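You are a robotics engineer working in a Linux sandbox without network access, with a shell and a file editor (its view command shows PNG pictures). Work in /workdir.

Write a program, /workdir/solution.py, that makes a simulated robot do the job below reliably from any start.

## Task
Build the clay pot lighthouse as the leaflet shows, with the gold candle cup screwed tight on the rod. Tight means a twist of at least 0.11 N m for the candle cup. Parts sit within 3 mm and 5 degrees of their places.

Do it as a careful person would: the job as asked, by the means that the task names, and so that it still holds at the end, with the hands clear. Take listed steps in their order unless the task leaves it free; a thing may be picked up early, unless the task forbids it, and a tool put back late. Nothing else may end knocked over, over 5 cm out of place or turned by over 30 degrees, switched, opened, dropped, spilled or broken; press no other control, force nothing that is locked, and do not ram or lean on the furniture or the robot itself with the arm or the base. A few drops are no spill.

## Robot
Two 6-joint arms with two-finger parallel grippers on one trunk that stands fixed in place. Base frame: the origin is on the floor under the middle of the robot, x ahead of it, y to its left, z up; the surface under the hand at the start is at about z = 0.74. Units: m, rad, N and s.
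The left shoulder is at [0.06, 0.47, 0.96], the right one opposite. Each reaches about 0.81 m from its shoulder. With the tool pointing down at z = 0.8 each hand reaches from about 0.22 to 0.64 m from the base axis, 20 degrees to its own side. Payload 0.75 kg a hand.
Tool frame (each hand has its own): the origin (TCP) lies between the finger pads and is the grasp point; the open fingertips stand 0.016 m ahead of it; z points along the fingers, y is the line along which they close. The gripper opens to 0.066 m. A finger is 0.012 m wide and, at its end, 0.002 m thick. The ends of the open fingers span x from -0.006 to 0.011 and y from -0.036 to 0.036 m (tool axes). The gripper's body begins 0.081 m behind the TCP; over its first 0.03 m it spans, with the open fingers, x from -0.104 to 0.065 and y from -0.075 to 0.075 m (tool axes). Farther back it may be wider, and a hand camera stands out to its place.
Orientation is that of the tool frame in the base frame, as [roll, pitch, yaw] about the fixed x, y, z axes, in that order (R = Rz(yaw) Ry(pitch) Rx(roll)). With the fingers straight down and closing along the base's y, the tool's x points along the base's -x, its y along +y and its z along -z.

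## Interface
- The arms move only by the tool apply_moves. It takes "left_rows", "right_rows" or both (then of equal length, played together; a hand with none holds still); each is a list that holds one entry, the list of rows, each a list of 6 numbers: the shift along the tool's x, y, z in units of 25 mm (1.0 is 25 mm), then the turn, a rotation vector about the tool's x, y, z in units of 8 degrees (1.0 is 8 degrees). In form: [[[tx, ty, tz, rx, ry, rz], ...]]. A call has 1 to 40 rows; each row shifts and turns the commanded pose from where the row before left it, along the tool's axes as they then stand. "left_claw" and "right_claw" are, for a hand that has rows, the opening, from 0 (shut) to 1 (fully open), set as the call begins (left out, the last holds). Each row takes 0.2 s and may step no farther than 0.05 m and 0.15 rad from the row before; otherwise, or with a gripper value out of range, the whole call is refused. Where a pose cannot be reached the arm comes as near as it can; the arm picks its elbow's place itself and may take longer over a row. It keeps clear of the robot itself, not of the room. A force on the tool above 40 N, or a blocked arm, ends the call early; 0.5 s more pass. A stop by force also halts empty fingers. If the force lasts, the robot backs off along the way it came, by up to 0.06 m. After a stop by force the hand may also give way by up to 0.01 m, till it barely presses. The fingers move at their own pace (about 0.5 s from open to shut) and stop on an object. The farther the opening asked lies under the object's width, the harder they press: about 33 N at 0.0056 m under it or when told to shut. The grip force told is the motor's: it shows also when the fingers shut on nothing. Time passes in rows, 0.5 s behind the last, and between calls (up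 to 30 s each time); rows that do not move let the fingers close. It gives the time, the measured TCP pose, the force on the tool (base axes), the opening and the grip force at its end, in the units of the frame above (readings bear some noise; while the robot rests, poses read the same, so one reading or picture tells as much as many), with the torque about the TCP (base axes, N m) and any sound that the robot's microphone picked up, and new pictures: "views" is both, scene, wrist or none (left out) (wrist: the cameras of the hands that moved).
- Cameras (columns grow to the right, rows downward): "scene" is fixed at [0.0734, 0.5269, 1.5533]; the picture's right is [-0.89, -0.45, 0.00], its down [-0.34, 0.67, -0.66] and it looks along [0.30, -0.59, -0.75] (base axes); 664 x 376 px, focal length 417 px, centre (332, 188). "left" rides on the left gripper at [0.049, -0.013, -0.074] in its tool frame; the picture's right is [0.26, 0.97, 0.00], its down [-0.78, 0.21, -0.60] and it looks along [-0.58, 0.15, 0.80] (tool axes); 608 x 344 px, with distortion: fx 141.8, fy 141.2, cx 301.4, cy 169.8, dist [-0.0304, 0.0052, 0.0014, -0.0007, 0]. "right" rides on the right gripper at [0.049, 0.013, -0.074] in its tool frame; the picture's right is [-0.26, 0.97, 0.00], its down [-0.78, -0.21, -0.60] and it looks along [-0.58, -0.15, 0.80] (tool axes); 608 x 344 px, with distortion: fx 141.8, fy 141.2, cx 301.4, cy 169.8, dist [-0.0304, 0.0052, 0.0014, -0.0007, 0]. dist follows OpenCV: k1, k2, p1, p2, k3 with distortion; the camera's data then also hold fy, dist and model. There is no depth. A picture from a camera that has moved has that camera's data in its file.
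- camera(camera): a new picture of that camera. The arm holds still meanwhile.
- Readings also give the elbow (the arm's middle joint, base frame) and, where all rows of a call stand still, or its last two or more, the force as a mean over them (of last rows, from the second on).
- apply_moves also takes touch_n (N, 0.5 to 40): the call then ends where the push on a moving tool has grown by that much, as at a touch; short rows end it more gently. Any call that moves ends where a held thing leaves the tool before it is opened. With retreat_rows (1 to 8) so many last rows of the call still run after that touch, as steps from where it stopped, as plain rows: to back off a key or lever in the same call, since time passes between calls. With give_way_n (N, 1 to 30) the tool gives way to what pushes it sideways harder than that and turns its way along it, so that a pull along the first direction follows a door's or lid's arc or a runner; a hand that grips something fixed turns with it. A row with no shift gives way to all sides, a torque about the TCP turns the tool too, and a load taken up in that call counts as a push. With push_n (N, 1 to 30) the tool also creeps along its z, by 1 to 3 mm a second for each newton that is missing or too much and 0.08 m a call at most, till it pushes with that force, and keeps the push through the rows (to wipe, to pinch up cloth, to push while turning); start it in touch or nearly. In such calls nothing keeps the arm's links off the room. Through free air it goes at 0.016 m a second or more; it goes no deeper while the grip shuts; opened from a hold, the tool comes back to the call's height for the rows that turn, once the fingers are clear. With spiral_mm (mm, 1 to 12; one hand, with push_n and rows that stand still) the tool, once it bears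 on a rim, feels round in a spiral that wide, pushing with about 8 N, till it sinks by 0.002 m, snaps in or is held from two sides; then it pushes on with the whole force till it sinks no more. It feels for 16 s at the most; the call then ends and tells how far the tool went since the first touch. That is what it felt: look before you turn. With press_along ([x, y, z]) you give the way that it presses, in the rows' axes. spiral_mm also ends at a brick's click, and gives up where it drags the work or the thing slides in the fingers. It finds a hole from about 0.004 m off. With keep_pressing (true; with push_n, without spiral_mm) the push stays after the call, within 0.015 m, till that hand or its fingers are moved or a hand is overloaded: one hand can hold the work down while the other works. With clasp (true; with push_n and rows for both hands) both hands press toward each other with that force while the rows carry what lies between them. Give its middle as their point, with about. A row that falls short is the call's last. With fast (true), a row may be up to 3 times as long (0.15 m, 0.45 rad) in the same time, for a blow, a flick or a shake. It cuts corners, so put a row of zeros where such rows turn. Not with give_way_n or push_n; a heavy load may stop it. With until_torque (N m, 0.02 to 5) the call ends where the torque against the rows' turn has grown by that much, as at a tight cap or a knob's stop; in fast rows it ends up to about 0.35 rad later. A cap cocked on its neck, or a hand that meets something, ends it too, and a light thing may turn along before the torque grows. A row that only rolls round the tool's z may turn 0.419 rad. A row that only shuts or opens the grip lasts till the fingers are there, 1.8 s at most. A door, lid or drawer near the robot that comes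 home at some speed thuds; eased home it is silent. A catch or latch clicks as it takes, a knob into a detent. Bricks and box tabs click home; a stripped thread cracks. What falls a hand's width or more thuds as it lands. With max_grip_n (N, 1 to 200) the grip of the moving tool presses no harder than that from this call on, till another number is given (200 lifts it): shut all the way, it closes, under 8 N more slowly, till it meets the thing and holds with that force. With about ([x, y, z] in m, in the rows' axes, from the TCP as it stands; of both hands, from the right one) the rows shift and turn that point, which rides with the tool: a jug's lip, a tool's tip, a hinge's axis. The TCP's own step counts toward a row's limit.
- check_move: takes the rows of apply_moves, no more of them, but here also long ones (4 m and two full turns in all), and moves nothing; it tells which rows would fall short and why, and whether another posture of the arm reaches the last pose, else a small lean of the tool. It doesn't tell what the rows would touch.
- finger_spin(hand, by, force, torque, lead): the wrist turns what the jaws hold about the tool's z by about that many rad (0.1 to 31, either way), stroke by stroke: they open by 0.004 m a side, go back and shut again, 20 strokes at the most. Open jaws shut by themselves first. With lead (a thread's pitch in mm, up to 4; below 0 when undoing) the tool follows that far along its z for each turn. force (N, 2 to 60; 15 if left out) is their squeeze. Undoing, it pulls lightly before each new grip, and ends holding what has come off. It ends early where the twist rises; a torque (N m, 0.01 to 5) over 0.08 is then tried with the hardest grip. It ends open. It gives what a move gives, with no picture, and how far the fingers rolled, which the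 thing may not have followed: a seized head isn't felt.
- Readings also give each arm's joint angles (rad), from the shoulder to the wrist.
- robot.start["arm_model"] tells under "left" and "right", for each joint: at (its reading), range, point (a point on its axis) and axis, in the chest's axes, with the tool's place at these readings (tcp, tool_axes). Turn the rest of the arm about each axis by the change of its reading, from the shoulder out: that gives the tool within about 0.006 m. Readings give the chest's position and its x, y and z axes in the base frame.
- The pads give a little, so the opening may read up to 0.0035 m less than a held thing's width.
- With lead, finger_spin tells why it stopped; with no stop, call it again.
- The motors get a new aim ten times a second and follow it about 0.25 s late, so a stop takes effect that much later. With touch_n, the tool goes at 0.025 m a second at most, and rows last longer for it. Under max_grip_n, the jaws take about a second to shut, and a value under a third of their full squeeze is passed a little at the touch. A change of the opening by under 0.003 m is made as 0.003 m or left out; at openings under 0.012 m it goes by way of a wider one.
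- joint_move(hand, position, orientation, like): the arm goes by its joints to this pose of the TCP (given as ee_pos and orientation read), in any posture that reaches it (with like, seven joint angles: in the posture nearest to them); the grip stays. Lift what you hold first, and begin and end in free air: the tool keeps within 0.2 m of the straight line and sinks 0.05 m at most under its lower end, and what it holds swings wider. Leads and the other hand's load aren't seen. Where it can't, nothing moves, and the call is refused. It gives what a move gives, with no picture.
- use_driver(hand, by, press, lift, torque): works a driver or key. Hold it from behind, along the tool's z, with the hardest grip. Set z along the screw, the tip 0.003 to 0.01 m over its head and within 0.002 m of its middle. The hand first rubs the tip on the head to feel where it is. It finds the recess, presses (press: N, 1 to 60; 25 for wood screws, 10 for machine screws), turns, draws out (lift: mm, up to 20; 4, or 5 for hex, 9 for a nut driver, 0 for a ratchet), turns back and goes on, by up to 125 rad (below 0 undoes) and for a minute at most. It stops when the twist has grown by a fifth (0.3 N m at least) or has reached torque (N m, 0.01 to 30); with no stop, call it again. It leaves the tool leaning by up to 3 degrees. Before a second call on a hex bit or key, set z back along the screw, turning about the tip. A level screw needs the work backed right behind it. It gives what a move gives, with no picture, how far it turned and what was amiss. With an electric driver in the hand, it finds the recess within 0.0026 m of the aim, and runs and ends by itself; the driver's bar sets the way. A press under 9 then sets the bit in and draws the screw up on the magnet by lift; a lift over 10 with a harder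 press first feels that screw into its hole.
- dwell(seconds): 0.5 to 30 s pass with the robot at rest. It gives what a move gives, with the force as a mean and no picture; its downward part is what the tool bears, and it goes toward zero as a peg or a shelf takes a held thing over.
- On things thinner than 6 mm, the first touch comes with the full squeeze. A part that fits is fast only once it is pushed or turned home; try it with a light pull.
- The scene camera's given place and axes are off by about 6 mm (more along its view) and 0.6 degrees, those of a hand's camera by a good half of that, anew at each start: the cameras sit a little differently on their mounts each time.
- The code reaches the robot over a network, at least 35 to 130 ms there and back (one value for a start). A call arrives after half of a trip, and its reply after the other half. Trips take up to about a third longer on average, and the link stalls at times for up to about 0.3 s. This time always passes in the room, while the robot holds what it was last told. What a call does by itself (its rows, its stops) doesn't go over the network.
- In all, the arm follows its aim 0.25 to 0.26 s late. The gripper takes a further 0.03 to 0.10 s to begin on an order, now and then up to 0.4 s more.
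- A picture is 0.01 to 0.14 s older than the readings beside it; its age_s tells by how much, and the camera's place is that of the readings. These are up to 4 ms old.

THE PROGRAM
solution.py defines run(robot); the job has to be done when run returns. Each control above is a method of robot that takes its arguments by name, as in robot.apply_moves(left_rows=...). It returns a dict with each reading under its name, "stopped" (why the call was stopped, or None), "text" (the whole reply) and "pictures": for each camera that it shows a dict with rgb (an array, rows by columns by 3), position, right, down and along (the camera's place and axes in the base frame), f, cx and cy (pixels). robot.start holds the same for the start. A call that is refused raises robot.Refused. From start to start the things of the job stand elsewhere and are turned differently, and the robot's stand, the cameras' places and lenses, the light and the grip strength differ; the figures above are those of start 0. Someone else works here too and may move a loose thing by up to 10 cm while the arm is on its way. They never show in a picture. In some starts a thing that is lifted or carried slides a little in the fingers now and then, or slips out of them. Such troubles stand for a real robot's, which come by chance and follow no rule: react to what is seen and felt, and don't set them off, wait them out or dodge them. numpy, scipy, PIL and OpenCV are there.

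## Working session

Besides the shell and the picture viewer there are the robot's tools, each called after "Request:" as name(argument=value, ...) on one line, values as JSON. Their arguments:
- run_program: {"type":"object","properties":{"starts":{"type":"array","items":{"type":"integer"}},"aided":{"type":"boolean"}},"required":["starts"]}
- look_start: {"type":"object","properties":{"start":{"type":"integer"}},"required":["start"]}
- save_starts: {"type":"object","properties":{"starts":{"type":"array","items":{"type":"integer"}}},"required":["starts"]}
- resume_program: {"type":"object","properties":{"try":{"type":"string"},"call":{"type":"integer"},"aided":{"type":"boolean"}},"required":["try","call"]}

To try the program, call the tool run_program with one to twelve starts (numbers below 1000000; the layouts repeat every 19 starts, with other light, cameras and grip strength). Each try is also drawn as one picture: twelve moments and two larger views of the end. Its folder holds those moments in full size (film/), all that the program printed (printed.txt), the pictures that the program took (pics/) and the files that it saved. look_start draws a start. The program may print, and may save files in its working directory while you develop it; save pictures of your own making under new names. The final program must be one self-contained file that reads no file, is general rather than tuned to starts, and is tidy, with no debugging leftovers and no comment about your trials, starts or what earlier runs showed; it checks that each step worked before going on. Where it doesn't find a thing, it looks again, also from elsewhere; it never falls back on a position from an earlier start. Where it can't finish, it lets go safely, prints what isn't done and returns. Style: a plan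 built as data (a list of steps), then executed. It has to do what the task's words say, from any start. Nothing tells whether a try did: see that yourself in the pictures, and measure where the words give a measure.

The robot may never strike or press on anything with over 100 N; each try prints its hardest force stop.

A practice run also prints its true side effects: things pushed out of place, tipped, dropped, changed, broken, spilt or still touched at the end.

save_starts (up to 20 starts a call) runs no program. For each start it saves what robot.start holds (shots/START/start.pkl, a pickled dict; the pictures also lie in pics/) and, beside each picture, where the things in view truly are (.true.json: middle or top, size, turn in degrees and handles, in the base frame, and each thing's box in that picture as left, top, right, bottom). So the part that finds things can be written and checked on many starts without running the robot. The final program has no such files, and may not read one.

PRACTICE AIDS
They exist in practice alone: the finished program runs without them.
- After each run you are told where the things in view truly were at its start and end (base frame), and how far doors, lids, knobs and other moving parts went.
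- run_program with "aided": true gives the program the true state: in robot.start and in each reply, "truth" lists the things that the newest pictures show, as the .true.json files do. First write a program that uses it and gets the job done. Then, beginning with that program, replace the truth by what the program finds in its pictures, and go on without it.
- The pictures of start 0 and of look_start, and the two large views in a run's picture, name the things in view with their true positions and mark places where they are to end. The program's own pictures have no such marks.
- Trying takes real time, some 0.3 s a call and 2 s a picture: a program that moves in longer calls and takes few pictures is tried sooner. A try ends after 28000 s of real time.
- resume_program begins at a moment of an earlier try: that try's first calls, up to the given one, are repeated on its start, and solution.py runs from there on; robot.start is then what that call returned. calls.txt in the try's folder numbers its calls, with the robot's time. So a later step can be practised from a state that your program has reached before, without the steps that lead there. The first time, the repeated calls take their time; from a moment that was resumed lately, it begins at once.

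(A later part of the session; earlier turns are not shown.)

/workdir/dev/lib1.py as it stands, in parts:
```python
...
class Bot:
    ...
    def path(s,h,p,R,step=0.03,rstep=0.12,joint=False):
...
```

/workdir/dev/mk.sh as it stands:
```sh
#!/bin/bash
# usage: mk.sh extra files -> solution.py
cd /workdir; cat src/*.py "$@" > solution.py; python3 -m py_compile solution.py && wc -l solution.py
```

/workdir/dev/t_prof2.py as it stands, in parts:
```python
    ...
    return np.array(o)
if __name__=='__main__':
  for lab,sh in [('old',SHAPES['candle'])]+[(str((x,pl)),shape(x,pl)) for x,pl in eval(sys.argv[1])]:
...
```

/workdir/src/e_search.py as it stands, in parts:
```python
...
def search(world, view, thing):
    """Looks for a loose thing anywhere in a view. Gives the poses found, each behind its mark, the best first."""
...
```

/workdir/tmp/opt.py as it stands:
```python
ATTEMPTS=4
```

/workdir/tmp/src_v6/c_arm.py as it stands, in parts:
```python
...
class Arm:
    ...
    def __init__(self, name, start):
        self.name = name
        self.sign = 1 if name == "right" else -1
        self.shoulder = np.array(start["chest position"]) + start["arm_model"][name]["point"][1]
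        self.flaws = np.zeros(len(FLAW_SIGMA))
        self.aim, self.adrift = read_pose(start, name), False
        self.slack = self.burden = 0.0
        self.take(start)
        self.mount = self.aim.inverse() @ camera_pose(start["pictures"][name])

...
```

Request:
run_program(starts=[114,115,116,117,118,119,120,121,122,123,128,131], aided=false)

```text
start 114: the program ran to its end; ended at 905 s after 664 calls; force stops 0; side effects: none; picture: runs/030_start114/film.png
truly, at the start (base frame, m): lighthouse base middle [0.48, -0.008, 0.83], turned -90.0 degrees; large red pot middle [0.46, 0.223, 0.777], turned -122.0 degrees; medium white pot middle [0.347, -0.324, 0.764], turned -108.0 degrees; small blue pot middle [0.595, 0.239, 0.769], turned -84.0 degrees; gallery saucer middle [0.563, -0.274, 0.754], turned 21.0 degrees; battery candle middle [0.361, -0.005, 0.765], turned 52.0 degrees; lantern tube middle [0.361, 0.087, 0.779], turned 3.0 degrees; lighthouse roof middle [0.443, -0.208, 0.77], turned 10.0 degrees; candle cup middle [0.441, 0.329, 0.751], turned -174.0 degrees; lighthouse project board middle [0.56, -0.008, 0.744], turned -90.0 degrees; lighthouse leaflet middle [0.734, -0.008, 0.882], turned -90.0 degrees
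truly, at the end (base frame, m): lighthouse base middle [0.388, -0.099, 0.83], turned -130.0 degrees; large red pot middle [0.387, -0.1, 0.797], turned 81.0 degrees; medium white pot middle [0.387, -0.1, 0.841], turned -125.0 degrees; small blue pot middle [0.387, -0.099, 0.877], turned 170.0 degrees; gallery saucer middle [0.387, -0.099, 0.903], turned 6.0 degrees; lantern tube middle [0.387, -0.099, 0.931], turned -9.0 degrees; lighthouse roof middle [0.387, -0.098, 0.976], turned 24.0 degrees; teal t-shirt middle [0.528, -0.539, 0.772], its own corners (two of the hem, then the upper outer ends) [[0.503, -0.566, 0.741], [0.513, -0.507, 0.741], [0.498, -0.448, 0.741], [0.572, -0.583, 0.741]], the middle of its top edge [0.543, -0.515, 0.801], 19% lying open
The lighthouse is built.

start 115: the program ran to its end; ended at 904 s after 651 calls; force stops 0; side effects: none; picture: runs/030_start115/film.png
truly, at the start (base frame, m): lighthouse base middle [0.476, 0.017, 0.83], turned -71.0 degrees; large red pot middle [0.509, 0.165, 0.777], turned 144.0 degrees; medium white pot middle [0.364, 0.152, 0.773], turned 1.0 degrees; small blue pot middle [0.431, -0.106, 0.769], turned -24.0 degrees; gallery saucer middle [0.472, -0.364, 0.746], turned 171.0 degrees; battery candle middle [0.542, -0.267, 0.765], turned 84.0 degrees; lantern tube middle [0.313, 0.263, 0.777], turned 11.0 degrees; lighthouse roof middle [0.468, -0.187, 0.77], turned -5.0 degrees; candle cup middle [0.466, 0.344, 0.751], turned 17.0 degrees; lighthouse project board middle [0.51, -0.008, 0.744], turned -90.0 degrees; lighthouse leaflet middle [0.684, -0.008, 0.882], turned -90.0 degrees
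truly, at the end (base frame, m): lighthouse base middle [0.325, 0.048, 0.83], turned -88.0 degrees; large red pot middle [0.324, 0.049, 0.797], turned 114.0 degrees; medium white pot middle [0.324, 0.048, 0.841], turned -14.0 degrees; small blue pot middle [0.324, 0.048, 0.877], turned -12.0 degrees; gallery saucer middle [0.324, 0.048, 0.903], turned 144.0 degrees; lantern tube middle [0.325, 0.049, 0.931], turned 65.0 degrees; lighthouse roof middle [0.326, 0.049, 0.976], turned -26.0 degrees; teal t-shirt middle [0.478, -0.539, 0.772], its own corners (two of the hem, then the upper outer ends) [[0.453, -0.566, 0.741], [0.463, -0.507, 0.741], [0.448, -0.448, 0.741], [0.522, -0.583, 0.741]], the middle of its top edge [0.493, -0.515, 0.801], 19% lying open
The lighthouse is built.

start 116: the program ran to its end; ended at 1013 s after 746 calls; force stops 0; side effects: none; picture: runs/030_start116/film.png
truly, at the start (base frame, m): lighthouse base middle [0.425, -0.042, 0.83], turned -91.0 degrees; large red pot middle [0.504, 0.202, 0.777], turned 145.0 degrees; medium white pot middle [0.358, -0.183, 0.773], turned -37.0 degrees; small blue pot middle [0.308, -0.061, 0.769], turned 45.0 degrees; gallery saucer middle [0.47, -0.197, 0.755], turned 23.0 degrees; battery candle middle [0.532, -0.391, 0.756], turned 174.0 degrees; lantern tube middle [0.391, 0.116, 0.779], turned 28.0 degrees; lighthouse roof middle [0.414, -0.384, 0.761], turned -23.0 degrees; candle cup middle [0.402, 0.251, 0.751], turned -112.0 degrees; lighthouse project board middle [0.505, -0.043, 0.744], turned -91.0 degrees; lighthouse leaflet middle [0.678, -0.046, 0.882], turned -91.0 degrees
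truly, at the end (base frame, m): lighthouse base middle [0.413, -0.078, 0.83], turned -127.0 degrees; large red pot middle [0.412, -0.079, 0.797], turned 34.0 degrees; medium white pot middle [0.413, -0.078, 0.841], turned -66.0 degrees; small blue pot middle [0.412, -0.079, 0.877], turned 6.0 degrees; gallery saucer middle [0.413, -0.079, 0.903], turned 2.0 degrees; lantern tube middle [0.412, -0.078, 0.931], turned -15.0 degrees; lighthouse roof middle [0.412, -0.078, 0.976], turned 7.0 degrees; teal t-shirt middle [0.478, -0.588, 0.772], its own corners (two of the hem, then the upper outer ends) [[0.453, -0.616, 0.741], [0.464, -0.557, 0.741], [0.448, -0.498, 0.741], [0.523, -0.633, 0.741]], the middle of its top edge [0.493, -0.565, 0.801], 19% lying open
The lighthouse is built.

start 117: the program ran to its end; ended at 874 s after 654 calls; force stops 0; side effects: none; picture: runs/030_start117/film.png
truly, at the start (base frame, m): lighthouse base middle [0.406, 0.086, 0.83], turned 62.0 degrees; large red pot middle [0.552, 0.217, 0.777], turned -101.0 degrees; medium white pot middle [0.485, -0.146, 0.773], turned 141.0 degrees; small blue pot middle [0.411, 0.227, 0.769], turned -82.0 degrees; gallery saucer middle [0.553, -0.246, 0.755], turned 7.0 degrees; battery candle middle [0.344, -0.291, 0.761], turned -112.0 degrees; lantern tube middle [0.57, 0.13, 0.779], turned 167.0 degrees; lighthouse roof middle [0.422, -0.05, 0.77], turned 109.0 degrees; candle cup middle [0.403, 0.294, 0.751], turned 85.0 degrees; lighthouse project board middle [0.538, -0.014, 0.744], turned -89.0 degrees; lighthouse leaflet middle [0.712, -0.012, 0.882], turned -89.0 degrees
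truly, at the end (base frame, m): lighthouse base middle [0.398, 0.098, 0.83], turned 42.0 degrees; large red pot middle [0.398, 0.099, 0.797], turned 138.0 degrees; medium white pot middle [0.398, 0.097, 0.841], turned -169.0 degrees; small blue pot middle [0.398, 0.097, 0.877], turned -114.0 degrees; gallery saucer middle [0.399, 0.097, 0.903], turned 71.0 degrees; lantern tube middle [0.399, 0.098, 0.931], turned 153.0 degrees; lighthouse roof middle [0.399, 0.097, 0.976], turned 116.0 degrees; teal t-shirt middle [0.478, -0.538, 0.772], its own corners (two of the hem, then the upper outer ends) [[0.453, -0.566, 0.741], [0.464, -0.507, 0.741], [0.448, -0.448, 0.741], [0.523, -0.583, 0.741]], the middle of its top edge [0.493, -0.515, 0.801], 19% lying open
The lighthouse is built.

start 118: the program ran to its end; ended at 961 s after 703 calls; force stops 0; side effects: none; picture: runs/030_start118/film.png
truly, at the start (base frame, m): lighthouse base middle [0.372, -0.097, 0.83], turned -46.0 degrees; large red pot middle [0.304, 0.204, 0.774], turned 5.0 degrees; medium white pot middle [0.291, -0.304, 0.773], turned 3.0 degrees; small blue pot middle [0.5, 0.093, 0.769], turned -88.0 degrees; gallery saucer middle [0.426, -0.31, 0.755], turned -19.0 degrees; battery candle middle [0.526, -0.323, 0.765], turned 109.0 degrees; lantern tube middle [0.406, 0.068, 0.779], turned 26.0 degrees; lighthouse roof middle [0.365, -0.469, 0.761], turned 71.0 degrees; candle cup middle [0.502, -0.01, 0.76], turned 153.0 degrees; lighthouse project board middle [0.473, -0.066, 0.744], turned -87.0 degrees; lighthouse leaflet middle [0.647, -0.058, 0.882], turned -87.0 degrees; teal t-shirt middle [0.428, -0.639, 0.772], its own corners (two of the hem, then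 the upper outer ends) [[0.403, -0.666, 0.741], [0.413, -0.607, 0.741], [0.398, -0.548, 0.741], [0.472, -0.683, 0.741]], the middle of its top edge [0.443, -0.615, 0.801], 19% lying open
truly, at the end (base frame, m): lighthouse base middle [0.368, -0.127, 0.83], turned -83.0 degrees; large red pot middle [0.368, -0.128, 0.797], turned -159.0 degrees; medium white pot middle [0.369, -0.127, 0.841], turned -13.0 degrees; small blue pot middle [0.369, -0.127, 0.877], turned -113.0 degrees; gallery saucer middle [0.37, -0.127, 0.903], turned -23.0 degrees; lantern tube middle [0.369, -0.127, 0.931], turned 14.0 degrees; lighthouse roof middle [0.37, -0.128, 0.976], turned 120.0 degrees; teal t-shirt middle [0.428, -0.639, 0.772], its own corners (two of the hem, then the upper outer ends) [[0.403, -0.666, 0.741], [0.413, -0.607, 0.741], [0.398, -0.548, 0.741], [0.472, -0.683, 0.741]], the middle of its top edge [0.443, -0.615, 0.801], 19% lying open; lighthouse project board middle [0.473, -0.066, 0.744], turned -87.0 degrees
Could not put the tube over the candle: the tube does not sit at its place
The lighthouse is built.

start 119: the program ran to its end; ended at 974 s after 682 calls; force stops 0; side effects: none; picture: runs/030_start119/film.png
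truly, at the start (base frame, m): lighthouse base middle [0.385, -0.057, 0.83], turned -87.0 degrees; large red pot middle [0.285, 0.317, 0.768], turned -167.0 degrees; medium white pot middle [0.375, -0.177, 0.773], turned 115.0 degrees; small blue pot middle [0.481, 0.321, 0.76], turned 173.0 degrees; gallery saucer middle [0.473, -0.307, 0.755], turned 9.0 degrees; battery candle middle [0.272, -0.228, 0.765], turned -103.0 degrees; lantern tube middle [0.46, 0.174, 0.779], turned 62.0 degrees; lighthouse roof middle [0.487, -0.181, 0.77], turned -111.0 degrees; candle cup middle [0.325, 0.125, 0.76], turned -50.0 degrees; lighthouse project board middle [0.465, -0.052, 0.744], turned -87.0 degrees; lighthouse leaflet middle [0.638, -0.042, 0.882], turned -87.0 degrees
truly, at the end (base frame, m): lighthouse base middle [0.388, -0.072, 0.83], turned -100.0 degrees; large red pot middle [0.387, -0.073, 0.797], turned -103.0 degrees; medium white pot middle [0.388, -0.072, 0.841], turned 112.0 degrees; small blue pot middle [0.387, -0.072, 0.877], turned -170.0 degrees; gallery saucer middle [0.388, -0.071, 0.903], turned 27.0 degrees; lantern tube middle [0.388, -0.072, 0.931], turned 88.0 degrees; lighthouse roof middle [0.389, -0.072, 0.976], turned -95.0 degrees; teal t-shirt middle [0.428, -0.539, 0.772], its own corners (two of the hem, then the upper outer ends) [[0.403, -0.566, 0.741], [0.413, -0.507, 0.741], [0.398, -0.448, 0.741], [0.472, -0.583, 0.741]], the middle of its top edge [0.443, -0.515, 0.801], 19% lying open; lighthouse project board middle [0.465, -0.052, 0.744], turned -87.0 degrees
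Could not put on the red pot: the red does not sit at its place
The lighthouse is built.

start 120: the program ran to its end; ended at 1038 s after 752 calls; force stops 0; side effects: none; picture: runs/030_start120/film.png
truly, at the start (base frame, m): lighthouse base middle [0.48, -0.058, 0.83], turned -90.0 degrees; large red pot middle [0.565, 0.217, 0.774], turned -12.0 degrees; medium white pot middle [0.507, -0.189, 0.773], turned -36.0 degrees; small blue pot middle [0.483, 0.068, 0.769], turned 124.0 degrees; gallery saucer middle [0.497, -0.316, 0.755], turned -164.0 degrees; battery candle middle [0.369, -0.272, 0.765], turned -172.0 degrees; lantern tube middle [0.351, 0.274, 0.77], turned -43.0 degrees; lighthouse roof middle [0.412, -0.415, 0.761], turned -79.0 degrees; candle cup middle [0.568, 0.122, 0.76], turned -19.0 degrees; lighthouse project board middle [0.56, -0.058, 0.744], turned -90.0 degrees; lighthouse leaflet middle [0.734, -0.058, 0.882], turned -90.0 degrees
truly, at the end (base frame, m): lighthouse base middle [0.368, -0.064, 0.83], turned -96.0 degrees; large red pot middle [0.367, -0.065, 0.797], turned -125.0 degrees; medium white pot middle [0.369, -0.064, 0.841], turned -29.0 degrees; small blue pot middle [0.369, -0.064, 0.877], turned 98.0 degrees; gallery saucer middle [0.369, -0.065, 0.903], turned -137.0 degrees; lantern tube middle [0.368, -0.064, 0.931], turned 19.0 degrees; lighthouse roof middle [0.369, -0.064, 0.976], turned -35.0 degrees; teal t-shirt middle [0.528, -0.588, 0.772], its own corners (two of the hem, then the upper outer ends) [[0.503, -0.616, 0.741], [0.514, -0.557, 0.741], [0.498, -0.498, 0.741], [0.573, -0.633, 0.741]], the middle of its top edge [0.543, -0.565, 0.801], 19% lying open
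Could not put the candle in the cup: a pose is out of reach
Could not put the candle in the cup: the candle does not sit at its place
The lighthouse is built.

start 121: the program ran to its end; ended at 903 s after 670 calls; force stops 0; side effects: none; picture: runs/030_start121/film.png
truly, at the start (base frame, m): lighthouse base middle [0.41, 0.045, 0.83], turned 152.0 degrees; large red pot middle [0.435, 0.299, 0.777], turned -23.0 degrees; medium white pot middle [0.368, -0.276, 0.764], turned 101.0 degrees; small blue pot middle [0.317, 0.387, 0.76], turned 135.0 degrees; gallery saucer middle [0.462, -0.223, 0.754], turned -171.0 degrees; battery candle middle [0.349, 0.163, 0.765], turned -2.0 degrees; lantern tube middle [0.289, 0.062, 0.779], turned -176.0 degrees; lighthouse roof middle [0.387, -0.087, 0.77], turned -78.0 degrees; candle cup middle [0.28, -0.067, 0.76], turned -10.0 degrees; lighthouse project board middle [0.46, 0.042, 0.744], turned -90.0 degrees; lighthouse leaflet middle [0.634, 0.042, 0.882], turned -90.0 degrees; teal t-shirt middle [0.428, -0.488, 0.772], its own corners (two of the hem, then the upper outer ends) [[0.403, -0.516, 0.741], [0.414, -0.457, 0.741], [0.398, -0.398, 0.741], [0.473, -0.533, 0.741]], the middle of its top edge [0.443, -0.465, 0.801], 19% lying open
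truly, at the end (base frame, m): lighthouse base middle [0.39, 0.071, 0.83], turned 147.0 degrees; large red pot middle [0.39, 0.072, 0.797], turned 46.0 degrees; medium white pot middle [0.39, 0.072, 0.841], turned 33.0 degrees; small blue pot middle [0.39, 0.073, 0.877], turned -147.0 degrees; gallery saucer middle [0.389, 0.071, 0.903], turned -58.0 degrees; lantern tube middle [0.39, 0.071, 0.931], turned 180.0 degrees; lighthouse roof middle [0.391, 0.07, 0.976], turned -68.0 degrees; teal t-shirt middle [0.428, -0.488, 0.772], its own corners (two of the hem, then the upper outer ends) [[0.403, -0.516, 0.741], [0.414, -0.457, 0.741], [0.398, -0.398, 0.741], [0.473, -0.533, 0.741]], the middle of its top edge [0.443, -0.465, 0.801], 19% lying open; lighthouse project board middle [0.46, 0.042, 0.744], turned -90.0 degrees
The lighthouse is built.

start 122: the program ran to its end; ended at 1019 s after 716 calls; force stops 0; side effects: none; picture: runs/030_start122/film.png
truly, at the start (base frame, m): lighthouse base middle [0.49, -0.039, 0.83], turned -93.0 degrees; large red pot middle [0.44, 0.096, 0.777], turned 152.0 degrees; medium white pot middle [0.443, -0.192, 0.773], turned -71.0 degrees; small blue pot middle [0.365, -0.094, 0.769], turned -105.0 degrees; gallery saucer middle [0.575, -0.196, 0.755], turned 86.0 degrees; battery candle middle [0.505, -0.4, 0.756], turned -18.0 degrees; lantern tube middle [0.594, 0.089, 0.779], turned -139.0 degrees; lighthouse roof middle [0.377, -0.382, 0.761], turned -31.0 degrees; candle cup middle [0.404, 0.27, 0.751], turned 65.0 degrees; lighthouse project board middle [0.57, -0.043, 0.744], turned -93.0 degrees; lighthouse leaflet middle [0.744, -0.052, 0.882], turned -93.0 degrees
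truly, at the end (base frame, m): lighthouse base middle [0.366, -0.069, 0.83], turned -120.0 degrees; large red pot middle [0.366, -0.07, 0.797], turned 157.0 degrees; medium white pot middle [0.366, -0.07, 0.841], turned -87.0 degrees; small blue pot middle [0.366, -0.07, 0.877], turned -132.0 degrees; gallery saucer middle [0.366, -0.07, 0.903], turned 78.0 degrees; lantern tube middle [0.366, -0.069, 0.931], turned -164.0 degrees; lighthouse roof middle [0.366, -0.069, 0.976], turned 6.0 degrees; teal t-shirt middle [0.528, -0.589, 0.772], its own corners (two of the hem, then the upper outer ends) [[0.503, -0.616, 0.741], [0.513, -0.557, 0.741], [0.498, -0.498, 0.741], [0.572, -0.633, 0.741]], the middle of its top edge [0.543, -0.565, 0.801], 19% lying open
The lighthouse is built.

start 123: the program ran to its end; ended at 980 s after 684 calls; force stops 0; side effects: none; picture: runs/030_start123/film.png
truly, at the start (base frame, m): lighthouse base middle [0.483, -0.103, 0.83], turned -36.0 degrees; large red pot middle [0.409, 0.202, 0.777], turned 79.0 degrees; medium white pot middle [0.321, -0.22, 0.773], turned 38.0 degrees; small blue pot middle [0.342, 0.062, 0.769], turned -151.0 degrees; gallery saucer middle [0.436, -0.284, 0.755], turned 176.0 degrees; battery candle middle [0.313, -0.054, 0.765], turned 79.0 degrees; lantern tube middle [0.35, -0.128, 0.779], turned -23.0 degrees; lighthouse roof middle [0.512, -0.294, 0.77], turned 177.0 degrees; candle cup middle [0.377, 0.329, 0.751], turned 56.0 degrees; lighthouse project board middle [0.519, -0.058, 0.744], turned -93.0 degrees; teal t-shirt middle [0.478, -0.539, 0.772], its own corners (two of the hem, then the upper outer ends) [[0.453, -0.566, 0.741], [0.463, -0.507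, 0.741], [0.448, -0.448, 0.741], [0.522, -0.583, 0.741]], the middle of its top edge [0.493, -0.515, 0.801], 19% lying open; lighthouse leaflet middle [0.693, -0.067, 0.882], turned -93.0 degrees
truly, at the end (base frame, m): lighthouse base middle [0.456, -0.122, 0.83], turned -50.0 degrees; large red pot middle [0.455, -0.123, 0.797], turned 0.0 degrees; medium white pot middle [0.456, -0.122, 0.841], turned 23.0 degrees; small blue pot middle [0.457, -0.122, 0.877], turned 148.0 degrees; gallery saucer middle [0.456, -0.123, 0.903], turned -179.0 degrees; lantern tube middle [0.456, -0.123, 0.931], turned -32.0 degrees; lighthouse roof middle [0.456, -0.124, 0.976], turned -162.0 degrees; teal t-shirt middle [0.478, -0.539, 0.772], its own corners (two of the hem, then the upper outer ends) [[0.453, -0.566, 0.741], [0.463, -0.507, 0.741], [0.448, -0.448, 0.741], [0.522, -0.583, 0.741]], the middle of its top edge [0.493, -0.515, 0.801], 19% lying open
The lighthouse is built.

start 128: the program ran to its end; ended at 948 s after 674 calls; force stops 0; side effects: none; picture: runs/030_start128/film.png
truly, at the start (base frame, m): lighthouse base middle [0.48, -0.008, 0.83], turned -90.0 degrees; large red pot middle [0.574, -0.129, 0.777], turned 101.0 degrees; medium white pot middle [0.444, -0.138, 0.773], turned 130.0 degrees; small blue pot middle [0.456, 0.308, 0.76], turned 42.0 degrees; gallery saucer middle [0.532, -0.362, 0.746], turned -128.0 degrees; battery candle middle [0.442, -0.233, 0.765], turned -90.0 degrees; lantern tube middle [0.515, 0.123, 0.779], turned 149.0 degrees; lighthouse roof middle [0.356, -0.32, 0.761], turned 120.0 degrees; candle cup middle [0.303, 0.266, 0.751], turned -6.0 degrees; lighthouse project board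 middle [0.56, -0.008, 0.744], turned -90.0 degrees; lighthouse leaflet middle [0.734, -0.008, 0.882], turned -90.0 degrees; teal t-shirt middle [0.528, -0.539, 0.772], its own corners (two of the hem, then the upper outer ends) [[0.503, -0.566, 0.741], [0.513, -0.507, 0.741], [0.498, -0.448, 0.741], [0.572, -0.583, 0.741]], the middle of its top edge [0.543, -0.515, 0.801], 19% lying open
truly, at the end (base frame, m): lighthouse base middle [0.362, 0.07, 0.83], turned -115.0 degrees; large red pot middle [0.362, 0.071, 0.797], turned 92.0 degrees; medium white pot middle [0.363, 0.071, 0.841], turned 160.0 degrees; small blue pot middle [0.362, 0.071, 0.877], turned -27.0 degrees; gallery saucer middle [0.364, 0.07, 0.903], turned -67.0 degrees; lantern tube middle [0.363, 0.071, 0.931], turned 135.0 degrees; lighthouse roof middle [0.363, 0.07, 0.976], turned -94.0 degrees; teal t-shirt middle [0.528, -0.539, 0.772], its own corners (two of the hem, then the upper outer ends) [[0.503, -0.566, 0.741], [0.513, -0.507, 0.741], [0.498, -0.448, 0.741], [0.572, -0.583, 0.741]], the middle of its top edge [0.543, -0.515, 0.801], 19% lying open
The lighthouse is built.

start 131: the program ran to its end; ended at 1042 s after 780 calls; force stops 0; side effects: none; picture: runs/030_start131/film.png
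truly, at the start (base frame, m): lighthouse base middle [0.48, 0.042, 0.83], turned -90.0 degrees; large red pot middle [0.527, 0.388, 0.768], turned -87.0 degrees; medium white pot middle [0.524, -0.183, 0.773], turned 66.0 degrees; small blue pot middle [0.42, 0.159, 0.769], turned -69.0 degrees; gallery saucer middle [0.544, -0.279, 0.746], turned -169.0 degrees; battery candle middle [0.355, 0.079, 0.765], turned 18.0 degrees; lantern tube middle [0.374, 0.256, 0.779], turned -68.0 degrees; lighthouse roof middle [0.515, -0.088, 0.77], turned 57.0 degrees; candle cup middle [0.407, 0.35, 0.751], turned -29.0 degrees; lighthouse project board middle [0.56, 0.042, 0.744], turned -90.0 degrees
truly, at the end (base frame, m): lighthouse base middle [0.359, -0.058, 0.83], turned -135.0 degrees; large red pot middle [0.359, -0.059, 0.797], turned -43.0 degrees; medium white pot middle [0.359, -0.058, 0.841], turned 55.0 degrees; small blue pot middle [0.359, -0.057, 0.877], turned -70.0 degrees; gallery saucer middle [0.358, -0.058, 0.903], turned -169.0 degrees; lantern tube middle [0.359, -0.057, 0.931], turned -26.0 degrees; lighthouse roof middle [0.359, -0.057, 0.976], turned 69.0 degrees; teal t-shirt middle [0.528, -0.489, 0.772], its own corners (two of the hem, then the upper outer ends) [[0.503, -0.516, 0.741], [0.513, -0.457, 0.741], [0.498, -0.398, 0.741], [0.572, -0.533, 0.741]], the middle of its top edge [0.543, -0.465, 0.801], 19% lying open
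Could not put on the red pot: stopped in row 18 (left hand): the held thing left the tool; the commanded pose is now the measured one
The lighthouse is built.
```

```bash
cd /workdir; cp -r src tmp/src_v7; cp solution.py tmp/solution_v7.py; ls runs/030_start120 runs/030_start120/film; ls runs/030_start120/pics | wc -l; ls runs/030_start120/pics | tail -12; cat runs/030_start120/printed.txt; sed -n 1,12p runs/030_start120/calls.txt | cut -c1-300
```

```text
runs/030_start120:
calls.txt
film
film.png
pics
printed.txt
solution.py

runs/030_start120/film:
00_0s.png
01_43s.png
02_76s.png
03_129s.png
04_181s.png
05_251s.png
06_345s.png
07_482s.png
08_625s.png
09_770s.png
10_904s.png
11_1038s.png
486
797_left.json
797_left.png
797_right.json
797_right.png
801_left.json
801_left.png
801_right.json
801_right.png
805_right.json
805_right.png
806_left.json
806_left.png
Could not put the candle in the cup: a pose is out of reach
Could not put the candle in the cup: the candle does not sit at its place
The lighthouse is built.
1 2.6 s apply_moves
2 3.4 s joint_move
3 5.6 s apply_moves
4 6.5 s joint_move
5 7.2 s apply_moves
6 9.1 s apply_moves
7 9.9 s joint_move
8 11.7 s apply_moves
9 12.5 s joint_move
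10 13.3 s apply_moves
11 16.2 s apply_moves
12 17.1 s joint_move
```

View /workdir/runs/030_start120/film.png

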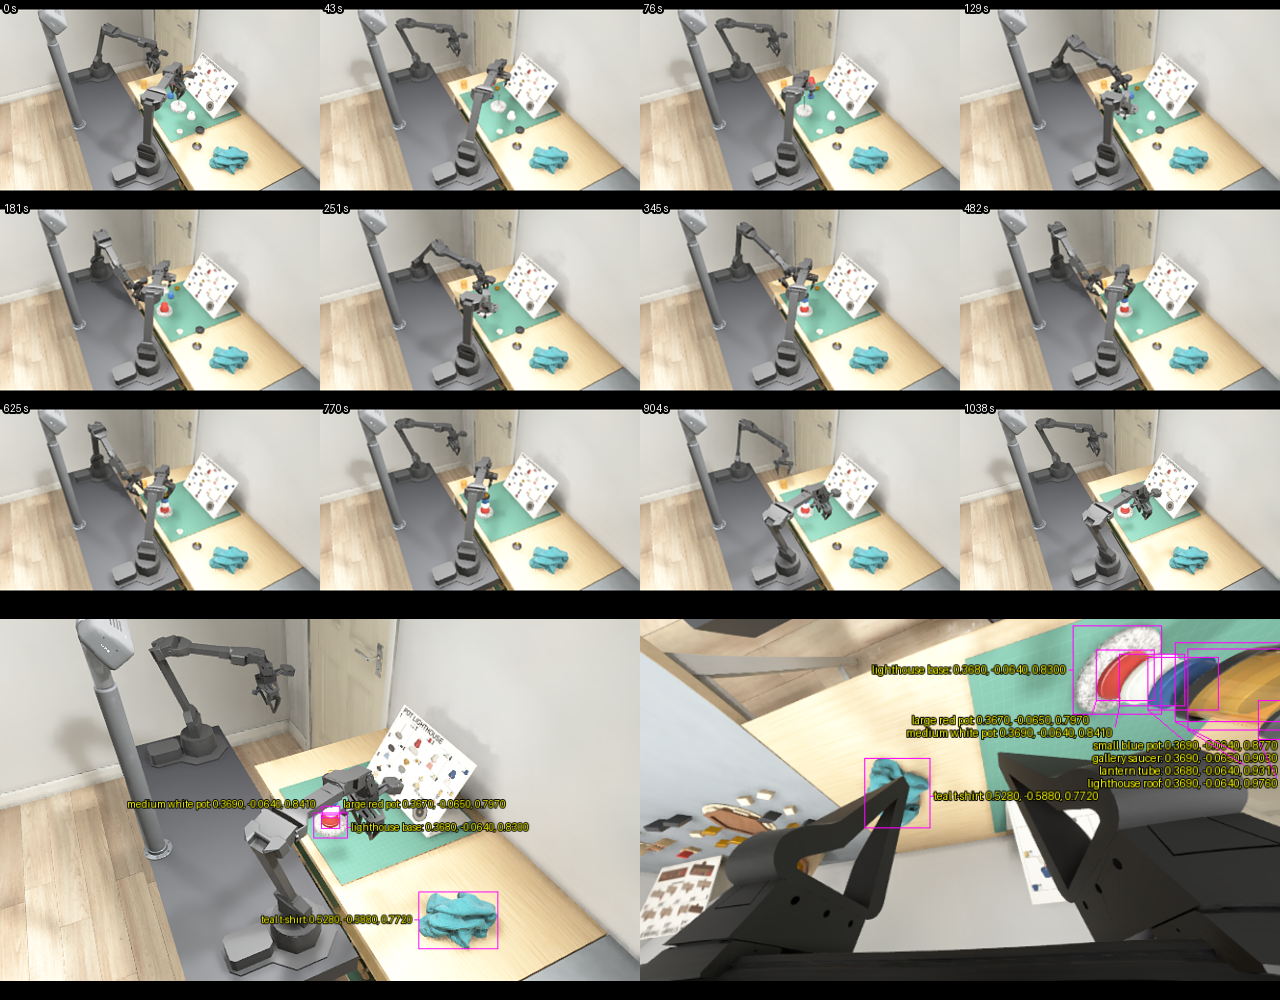

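```bash
cd /workdir; cat runs/030_start120/pics/806_left.json; cat > dev/ends.py <<'EOF'
# usage: ends.py run  start:x:y ...  -> tmp/ends.png : last side view of the lantern for each try
import sys,glob,json,cv2,numpy as np,re
def crop(f,p,half=0.062,size=300):
    j=json.load(open(f.replace('.png','.json')));im=cv2.imread(f)
    c=np.array(j['position']);R=np.array([j['right'],j['down'],j['along']]).T
    z=(p-c)/np.linalg.norm(p-c);x=np.cross(z,[0,0,1.]);x/=np.linalg.norm(x);y=np.cross(z,x)
    u,v=np.meshgrid(np.linspace(-half*.66,half*.66,int(size*.66)),np.linspace(-half,half,size))
    P=(p+u[...,None]*x+v[...,None]*y-c)@R
    K=np.array([[j['f'],0,j['cx']],[0,j.get('fy',j['f']),j['cy']],[0,0,1]])
    px=cv2.projectPoints(P.reshape(-1,3),np.zeros(3),np.zeros(3),K,np.array(j['dist'],float))[0].reshape(*u.shape,2).astype('f4')
    return cv2.remap(im,px,None,cv2.INTER_CUBIC)
if __name__=='__main__':
    run=sys.argv[1];out=[]
    for a in sys.argv[2:]:
        s,x,y=a.split(':');p=np.array([float(x),float(y),.94])
        fs=sorted(glob.glob(f'runs/{run}_start{s}/pics/*.png'),key=lambda f:int(re.search(r'(\d+)_\w+\.png',f)[1]))
        im=crop(fs[-1],p);cv2.putText(im,s,(3,18),0,.6,(0,0,255),2);out.append(im)
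    while len(out)%6: out.append(out[0]*0)
    cv2.imwrite('tmp/ends.png',np.vstack([np.hstack(out[i:i+6]) for i in range(0,len(out),6)]))
EOF
python3 dev/ends.py 030 114:.388:-.099 115:.325:.048 116:.413:-.078 117:.398:.098 118:.368:-.127 119:.388:-.072 120:.368:-.064 121:.39:.071 122:.366:-.069 123:.456:-.122 128:.362:.07 131:.359:-.058
```

```text
{"position": [0.304, 0.126, 0.9781], "right": [0.8948, 0.4287, -0.1248], "down": [0.1793, -0.0891, 0.9797], "along": [0.4088, -0.899, -0.1566], "f": 141.8, "cx": 301.4, "cy": 169.8, "fy": 141.2, "dist": [-0.0304, 0.0052, 0.0014, -0.0007, 0], "model": "radial", "age_s": 0.037}
```

View /workdir/tmp/ends.png

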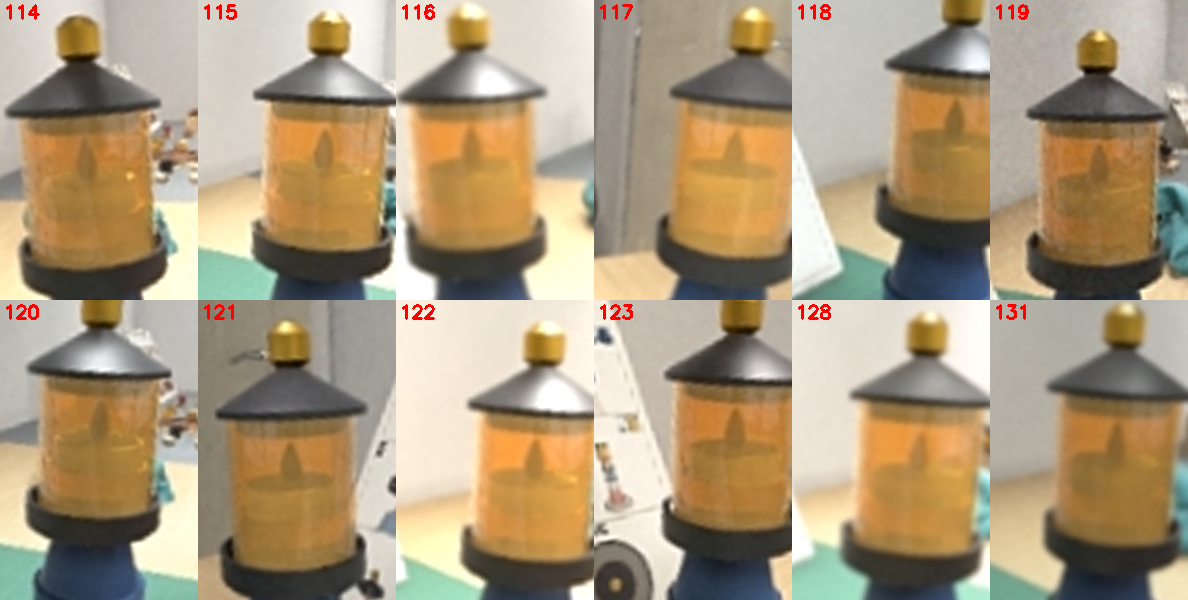

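```bash
cd /workdir; cat > dev/strip.py <<'EOF'
# usage: strip.py run_dir x y z half from to [step] -> tmp/ends.png : crops of all pictures in a range that face the point
import sys,glob,json,cv2,numpy as np,re
sys.path.insert(0,'dev');from ends import crop
d=sys.argv[1];p=np.array(list(map(float,sys.argv[2:5])));half=float(sys.argv[5]);a,b=int(sys.argv[6]),int(sys.argv[7]);st=int(sys.argv[8]) if len(sys.argv)>8 else 1
num=lambda f:int(re.search(r'(\d+)_\w+\.png',f)[1]);out=[]
for f in sorted(glob.glob(f'runs/{d}/pics/*.png'),key=num):
    if not a<=num(f)<=b or 'scene' in f: continue
    j=json.load(open(f.replace('.png','.json')));w=p-j['position'];r=np.linalg.norm(w)
    if w@j['along']/r<.6 or r>.35 or abs(w[2]/r)>.75: continue
    im=crop(f,p,half,220);cv2.putText(im,f.split('/')[-1][:-4][:5],(3,14),0,.5,(0,0,255),1);out.append(im)
out=out[::st][:32]
while len(out)%8: out.append(out[0]*0)
cv2.imwrite('tmp/ends.png',np.vstack([np.hstack(out[i:i+8]) for i in range(0,len(out),8)]))
EOF
python3 dev/strip.py 030_start119 .385 -.057 .86 .13 20 130; grep -h -A1 "twists" runs/025_start*/dev.txt | grep twists | awk '{print $(NF-9),$(NF-8),$(NF-7),$(NF-6),$(NF-5),$(NF-4),$(NF-3),$(NF-2),$(NF-1),$NF}' 2>/dev/null | head -0; for r in runs/025_start*; do echo $r; grep twists $r/dev.txt | tail -3; done
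```

```text
runs/025_start38
    twists 3 3 4 2 3 0 3 1 5 3 7 8 2 3 1 4 2 3 8
    twists 5 3 5 2 4 4 3 0 4 3 3 3 6 2 7 2 2 2 3
    twists 2 6 4 7 16 22 26
runs/025_start39
    twists 0 5 7 3 5 1 2 8 -3 2 0 -2 3 4 2 4 5 7 5
    twists 2 3 1 2 5 3 2 0 3 3 -1 7 2 5 3 2 2 4 2
    twists 4 5 8 13 9 15 21 20 20 17 29 22
runs/025_start40
    twists 2 4 6 5 3 1 5 2 4 2 6 4 4 5 2 6 4 5 5
    twists 3 5 4 3 5 3 2 2 7 5 4 2 2 6 1 5 2 3 4
    twists 6 7 9 15 19 30
runs/025_start41
    twists 7 0 2 5 5 3 2 2 1 3 5 4 4 6 4 4 7 2 0
    twists 4 4 2 4 0 3 0 3 2 3 4 0 2 3 5 0 4 3 4
    twists 1 -1 7 10 11 18 21 17 23 22 24 22 25
runs/025_start42
    twists 2 2 -1 3 2 5 3 2 5 3 2 1 5 2 -1 1 5 6 3
    twists 2 1 0 3 3 7 1 7 6 5 -1 2 3 6 6 2 5 0 4
    twists 4 6 5 4 8 12 19 22 27
runs/025_start44
    twists 1 9 9 5 4 2 2 0 -1 3 3 3 5 5 4 7 6 2 7
    twists 2 5 6 4 7 2 5 1 6 4 3 1 1 3 6 5 6 7 4
    twists 2 4 9 7 16 20 25 21 29
runs/025_start45
    twists 4 4 1 5 2 4 5 -1 4 5 5 3 7 6 6 4 2 4 1
    twists 6 3 0 8 4 1 4 7 -3 3 0 2 3 4 3 0 3 4 3
    twists 7 4 10 13 15 19 20 19 21 23 25
runs/025_start50
    twists 2 1 3 5 3 2 2 -1 6 3 0 5 -1 2 5 5 6 4 1
    twists 5 0 2 6 10 12 14 13 18 18 15 19 23
    twists 19 20 19 21 21 28
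runs/025_start52
    twists 0 5 2 7 4 6 -1 -1 2 2 5 7 4 1 2 4 3 1 5
    twists 3 6 3 3 5 2 4 2 5 3 4 4 8 3 7 4 3 3 2
    twists 2 8 7 11 19 15 13 14 19 23 20 33
runs/025_start54
    twists 4 5 4 6 6 4 6 5 4 4 4 8 2 4 4 8 5 5 6
    twists 2 6 1 6 -2 1 6 7 0 4 6 7 5 5 1 9 3 6 1
    twists 1 9 12 17 13 20 17 15 25 22
runs/025_start55
    twists 6 2 4 5 5 6 4 5 6 2 5 4 5 0 -3 1 4 7 8
    twists 7 3 6 4 3 4 3 1 3 3 5 5 4 4 9 9 5 5 5
    twists 2 8 2 10 20 14 15 26 25
runs/025_start56
    twists 4 4 6 7 5 9 5 8 1 6 6 3 6 3 3 2 0 6 1
    twists 3 5 4 6 5 4 2 1 -1 6 0 3 5 4 2 4 2 3 4
    twists 3 3 8 7 10 11 13 15 17 20 20 20 17 19 22 22 21 25 32
```

View /workdir/tmp/ends.png

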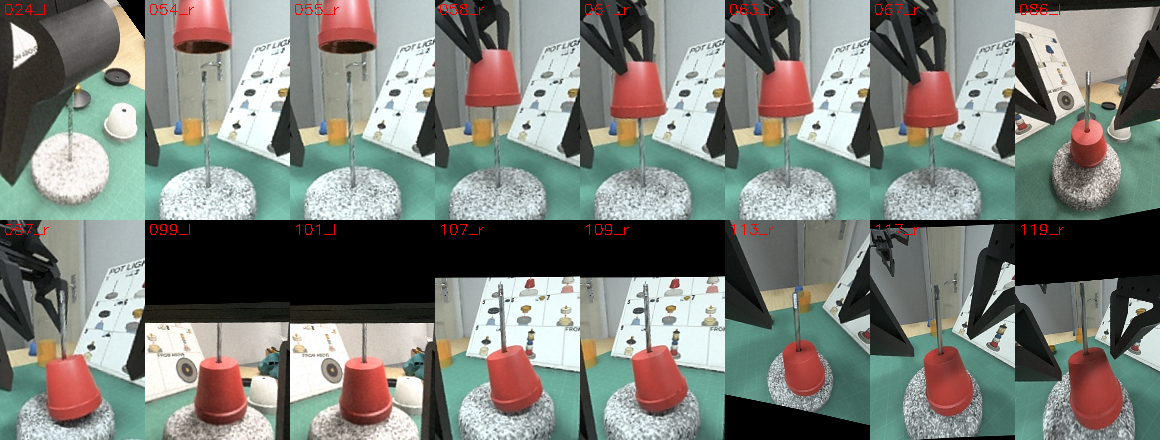

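```bash
cd /workdir; sed -n 60,88p runs/030_start119/calls.txt | tr '\n' ';'; echo; echo "ATTEMPTS=6" > tmp/opt.py; dev/mk.sh dev/x_common.py tmp/opt.py dev/x_dev.py; cat dev/sh.sh dev/calls.py
```

```text
60 98.2 s apply_moves;61 99.5 s apply_moves;62 100.7 s apply_moves;63 101.9 s apply_moves;64 103.0 s apply_moves;65 104.2 s apply_moves;66 105.0 s apply_moves;67 107.6 s apply_moves;68 109.6 s apply_moves;69 110.4 s apply_moves;70 111.2 s apply_moves;71 112.0 s apply_moves;72 113.6 s apply_moves;73 115.4 s apply_moves;74 116.2 s apply_moves;75 117.7 s apply_moves;76 122.5 s apply_moves;77 123.3 s joint_move;78 125.1 s apply_moves;79 125.9 s joint_move;80 126.7 s apply_moves;81 127.8 s apply_moves;82 128.6 s apply_moves;83 132.5 s apply_moves;84 133.3 s joint_move;85 136.4 s apply_moves;86 137.2 s joint_move;87 138.0 s apply_moves;88 139.0 s apply_moves;
2285 solution.py
#!/bin/bash
# sh.sh run from-pattern [lines] [exclude]
sed -n "/$2/,\$p" /workdir/runs/$1/dev.txt | grep -v "${4:-zzzz}" | cut -c1-${W:-190} | head -n ${3:-60}
import pickle,sys,numpy as np
exec(open('/workdir/dev/load.py').read())
L=pickle.load(open(f'/workdir/runs/{sys.argv[1]}/log.pkl','rb'));side=sys.argv[2];a,b=map(int,sys.argv[3:5])
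arm=Arm(side,L[0][2])
for i in range(a,b+1):
    k,kw,r=L[i];arm.take(r);rows=kw.get(side+'_rows',[[]])[0]
    T={t['name'][-4:]:(t['centre'],t['tilt']) for t in r.get('truth',[]) or [] if any(w in t['name'] for w in sys.argv[5:])}
    print(i,k[:5],len(rows),'q',np.round(arm.q,3),'p',r[side+'_ee_pos'],'F',r[side+'_contact_force'],'w',arm.width,(r['stopped'] or '')[:50],T or '')
    if r['stopped']: print(np.round(rows,2))
```

Request:
run_program(starts=[118,119,120], aided=true)

```text
start 118: the program ran to its end; ended at 935 s after 669 calls; force stops 0; side effects: none; picture: runs/031_start118/film.png
truly, at the start (base frame, m): lighthouse base middle [0.372, -0.097, 0.83], turned -46.0 degrees; large red pot middle [0.304, 0.204, 0.774], turned 5.0 degrees; medium white pot middle [0.291, -0.304, 0.773], turned 3.0 degrees; small blue pot middle [0.5, 0.093, 0.769], turned -88.0 degrees; gallery saucer middle [0.426, -0.31, 0.755], turned -19.0 degrees; battery candle middle [0.526, -0.323, 0.765], turned 109.0 degrees; lantern tube middle [0.406, 0.068, 0.779], turned 26.0 degrees; lighthouse roof middle [0.365, -0.469, 0.761], turned 71.0 degrees; candle cup middle [0.502, -0.01, 0.76], turned 153.0 degrees; lighthouse project board middle [0.473, -0.066, 0.744], turned -87.0 degrees; lighthouse leaflet middle [0.647, -0.058, 0.882], turned -87.0 degrees; teal t-shirt middle [0.428, -0.639, 0.772], its own corners (two of the hem, then the upper outer ends) [[0.403, -0.666, 0.741], [0.413, -0.607, 0.741], [0.398, -0.548, 0.741], [0.472, -0.683, 0.741]], the middle of its top edge [0.443, -0.615, 0.801], 19% lying open
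truly, at the end (base frame, m): lighthouse base middle [0.37, -0.111, 0.83], turned -58.0 degrees; large red pot middle [0.369, -0.112, 0.797], turned 80.0 degrees; medium white pot middle [0.369, -0.111, 0.841], turned 9.0 degrees; small blue pot middle [0.37, -0.112, 0.877], turned -92.0 degrees; gallery saucer middle [0.37, -0.111, 0.903], turned -5.0 degrees; lantern tube middle [0.37, -0.111, 0.931], turned 17.0 degrees; lighthouse roof middle [0.369, -0.111, 0.976], turned 121.0 degrees; teal t-shirt middle [0.428, -0.639, 0.772], its own corners (two of the hem, then the upper outer ends) [[0.403, -0.666, 0.741], [0.413, -0.607, 0.741], [0.398, -0.548, 0.741], [0.472, -0.683, 0.741]], the middle of its top edge [0.443, -0.615, 0.801], 19% lying open; lighthouse project board middle [0.473, -0.066, 0.744], turned -87.0 degrees
The lighthouse is built.

start 119: the program ran to its end; ended at 1003 s after 725 calls; force stops 0; side effects: none; picture: runs/031_start119/film.png
truly, at the start (base frame, m): lighthouse base middle [0.385, -0.057, 0.83], turned -87.0 degrees; large red pot middle [0.285, 0.317, 0.768], turned -167.0 degrees; medium white pot middle [0.375, -0.177, 0.773], turned 115.0 degrees; small blue pot middle [0.481, 0.321, 0.76], turned 173.0 degrees; gallery saucer middle [0.473, -0.307, 0.755], turned 9.0 degrees; battery candle middle [0.272, -0.228, 0.765], turned -103.0 degrees; lantern tube middle [0.46, 0.174, 0.779], turned 62.0 degrees; lighthouse roof middle [0.487, -0.181, 0.77], turned -111.0 degrees; candle cup middle [0.325, 0.125, 0.76], turned -50.0 degrees; lighthouse project board middle [0.465, -0.052, 0.744], turned -87.0 degrees; lighthouse leaflet middle [0.638, -0.042, 0.882], turned -87.0 degrees
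truly, at the end (base frame, m): lighthouse base middle [0.385, -0.062, 0.83], turned -90.0 degrees; large red pot middle [0.384, -0.062, 0.797], turned 54.0 degrees; medium white pot middle [0.384, -0.062, 0.841], turned 122.0 degrees; small blue pot middle [0.384, -0.062, 0.877], turned -161.0 degrees; gallery saucer middle [0.383, -0.062, 0.903], turned 32.0 degrees; lantern tube middle [0.384, -0.062, 0.931], turned 87.0 degrees; lighthouse roof middle [0.385, -0.061, 0.976], turned -94.0 degrees; teal t-shirt middle [0.428, -0.539, 0.772], its own corners (two of the hem, then the upper outer ends) [[0.403, -0.566, 0.741], [0.413, -0.507, 0.741], [0.398, -0.448, 0.741], [0.472, -0.583, 0.741]], the middle of its top edge [0.443, -0.515, 0.801], 19% lying open; lighthouse project board middle [0.465, -0.052, 0.744], turned -87.0 degrees
!! put on the red pot: stopped in row 36 (left hand): the held thing left the tool; the commanded pose is now the measured one @43
The lighthouse is built.

start 120: the program ran to its end; ended at 1007 s after 750 calls; force stops 0; side effects: none; picture: runs/031_start120/film.png
truly, at the start (base frame, m): lighthouse base middle [0.48, -0.058, 0.83], turned -90.0 degrees; large red pot middle [0.565, 0.217, 0.774], turned -12.0 degrees; medium white pot middle [0.507, -0.189, 0.773], turned -36.0 degrees; small blue pot middle [0.483, 0.068, 0.769], turned 124.0 degrees; gallery saucer middle [0.497, -0.316, 0.755], turned -164.0 degrees; battery candle middle [0.369, -0.272, 0.765], turned -172.0 degrees; lantern tube middle [0.351, 0.274, 0.77], turned -43.0 degrees; lighthouse roof middle [0.412, -0.415, 0.761], turned -79.0 degrees; candle cup middle [0.568, 0.122, 0.76], turned -19.0 degrees; lighthouse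 project board middle [0.56, -0.058, 0.744], turned -90.0 degrees; lighthouse leaflet middle [0.734, -0.058, 0.882], turned -90.0 degrees
truly, at the end (base frame, m): lighthouse base middle [0.362, -0.064, 0.83], turned -96.0 degrees; large red pot middle [0.362, -0.065, 0.797], turned -146.0 degrees; medium white pot middle [0.361, -0.065, 0.841], turned -36.0 degrees; small blue pot middle [0.361, -0.065, 0.877], turned 89.0 degrees; gallery saucer middle [0.361, -0.065, 0.903], turned -148.0 degrees; lantern tube middle [0.362, -0.065, 0.931], turned 18.0 degrees; lighthouse roof middle [0.362, -0.064, 0.976], turned -47.0 degrees; teal t-shirt middle [0.528, -0.588, 0.772], its own corners (two of the hem, then the upper outer ends) [[0.503, -0.616, 0.741], [0.514, -0.557, 0.741], [0.498, -0.498, 0.741], [0.573, -0.633, 0.741]], the middle of its top edge [0.543, -0.565, 0.801], 19% lying open
The lighthouse is built.
```

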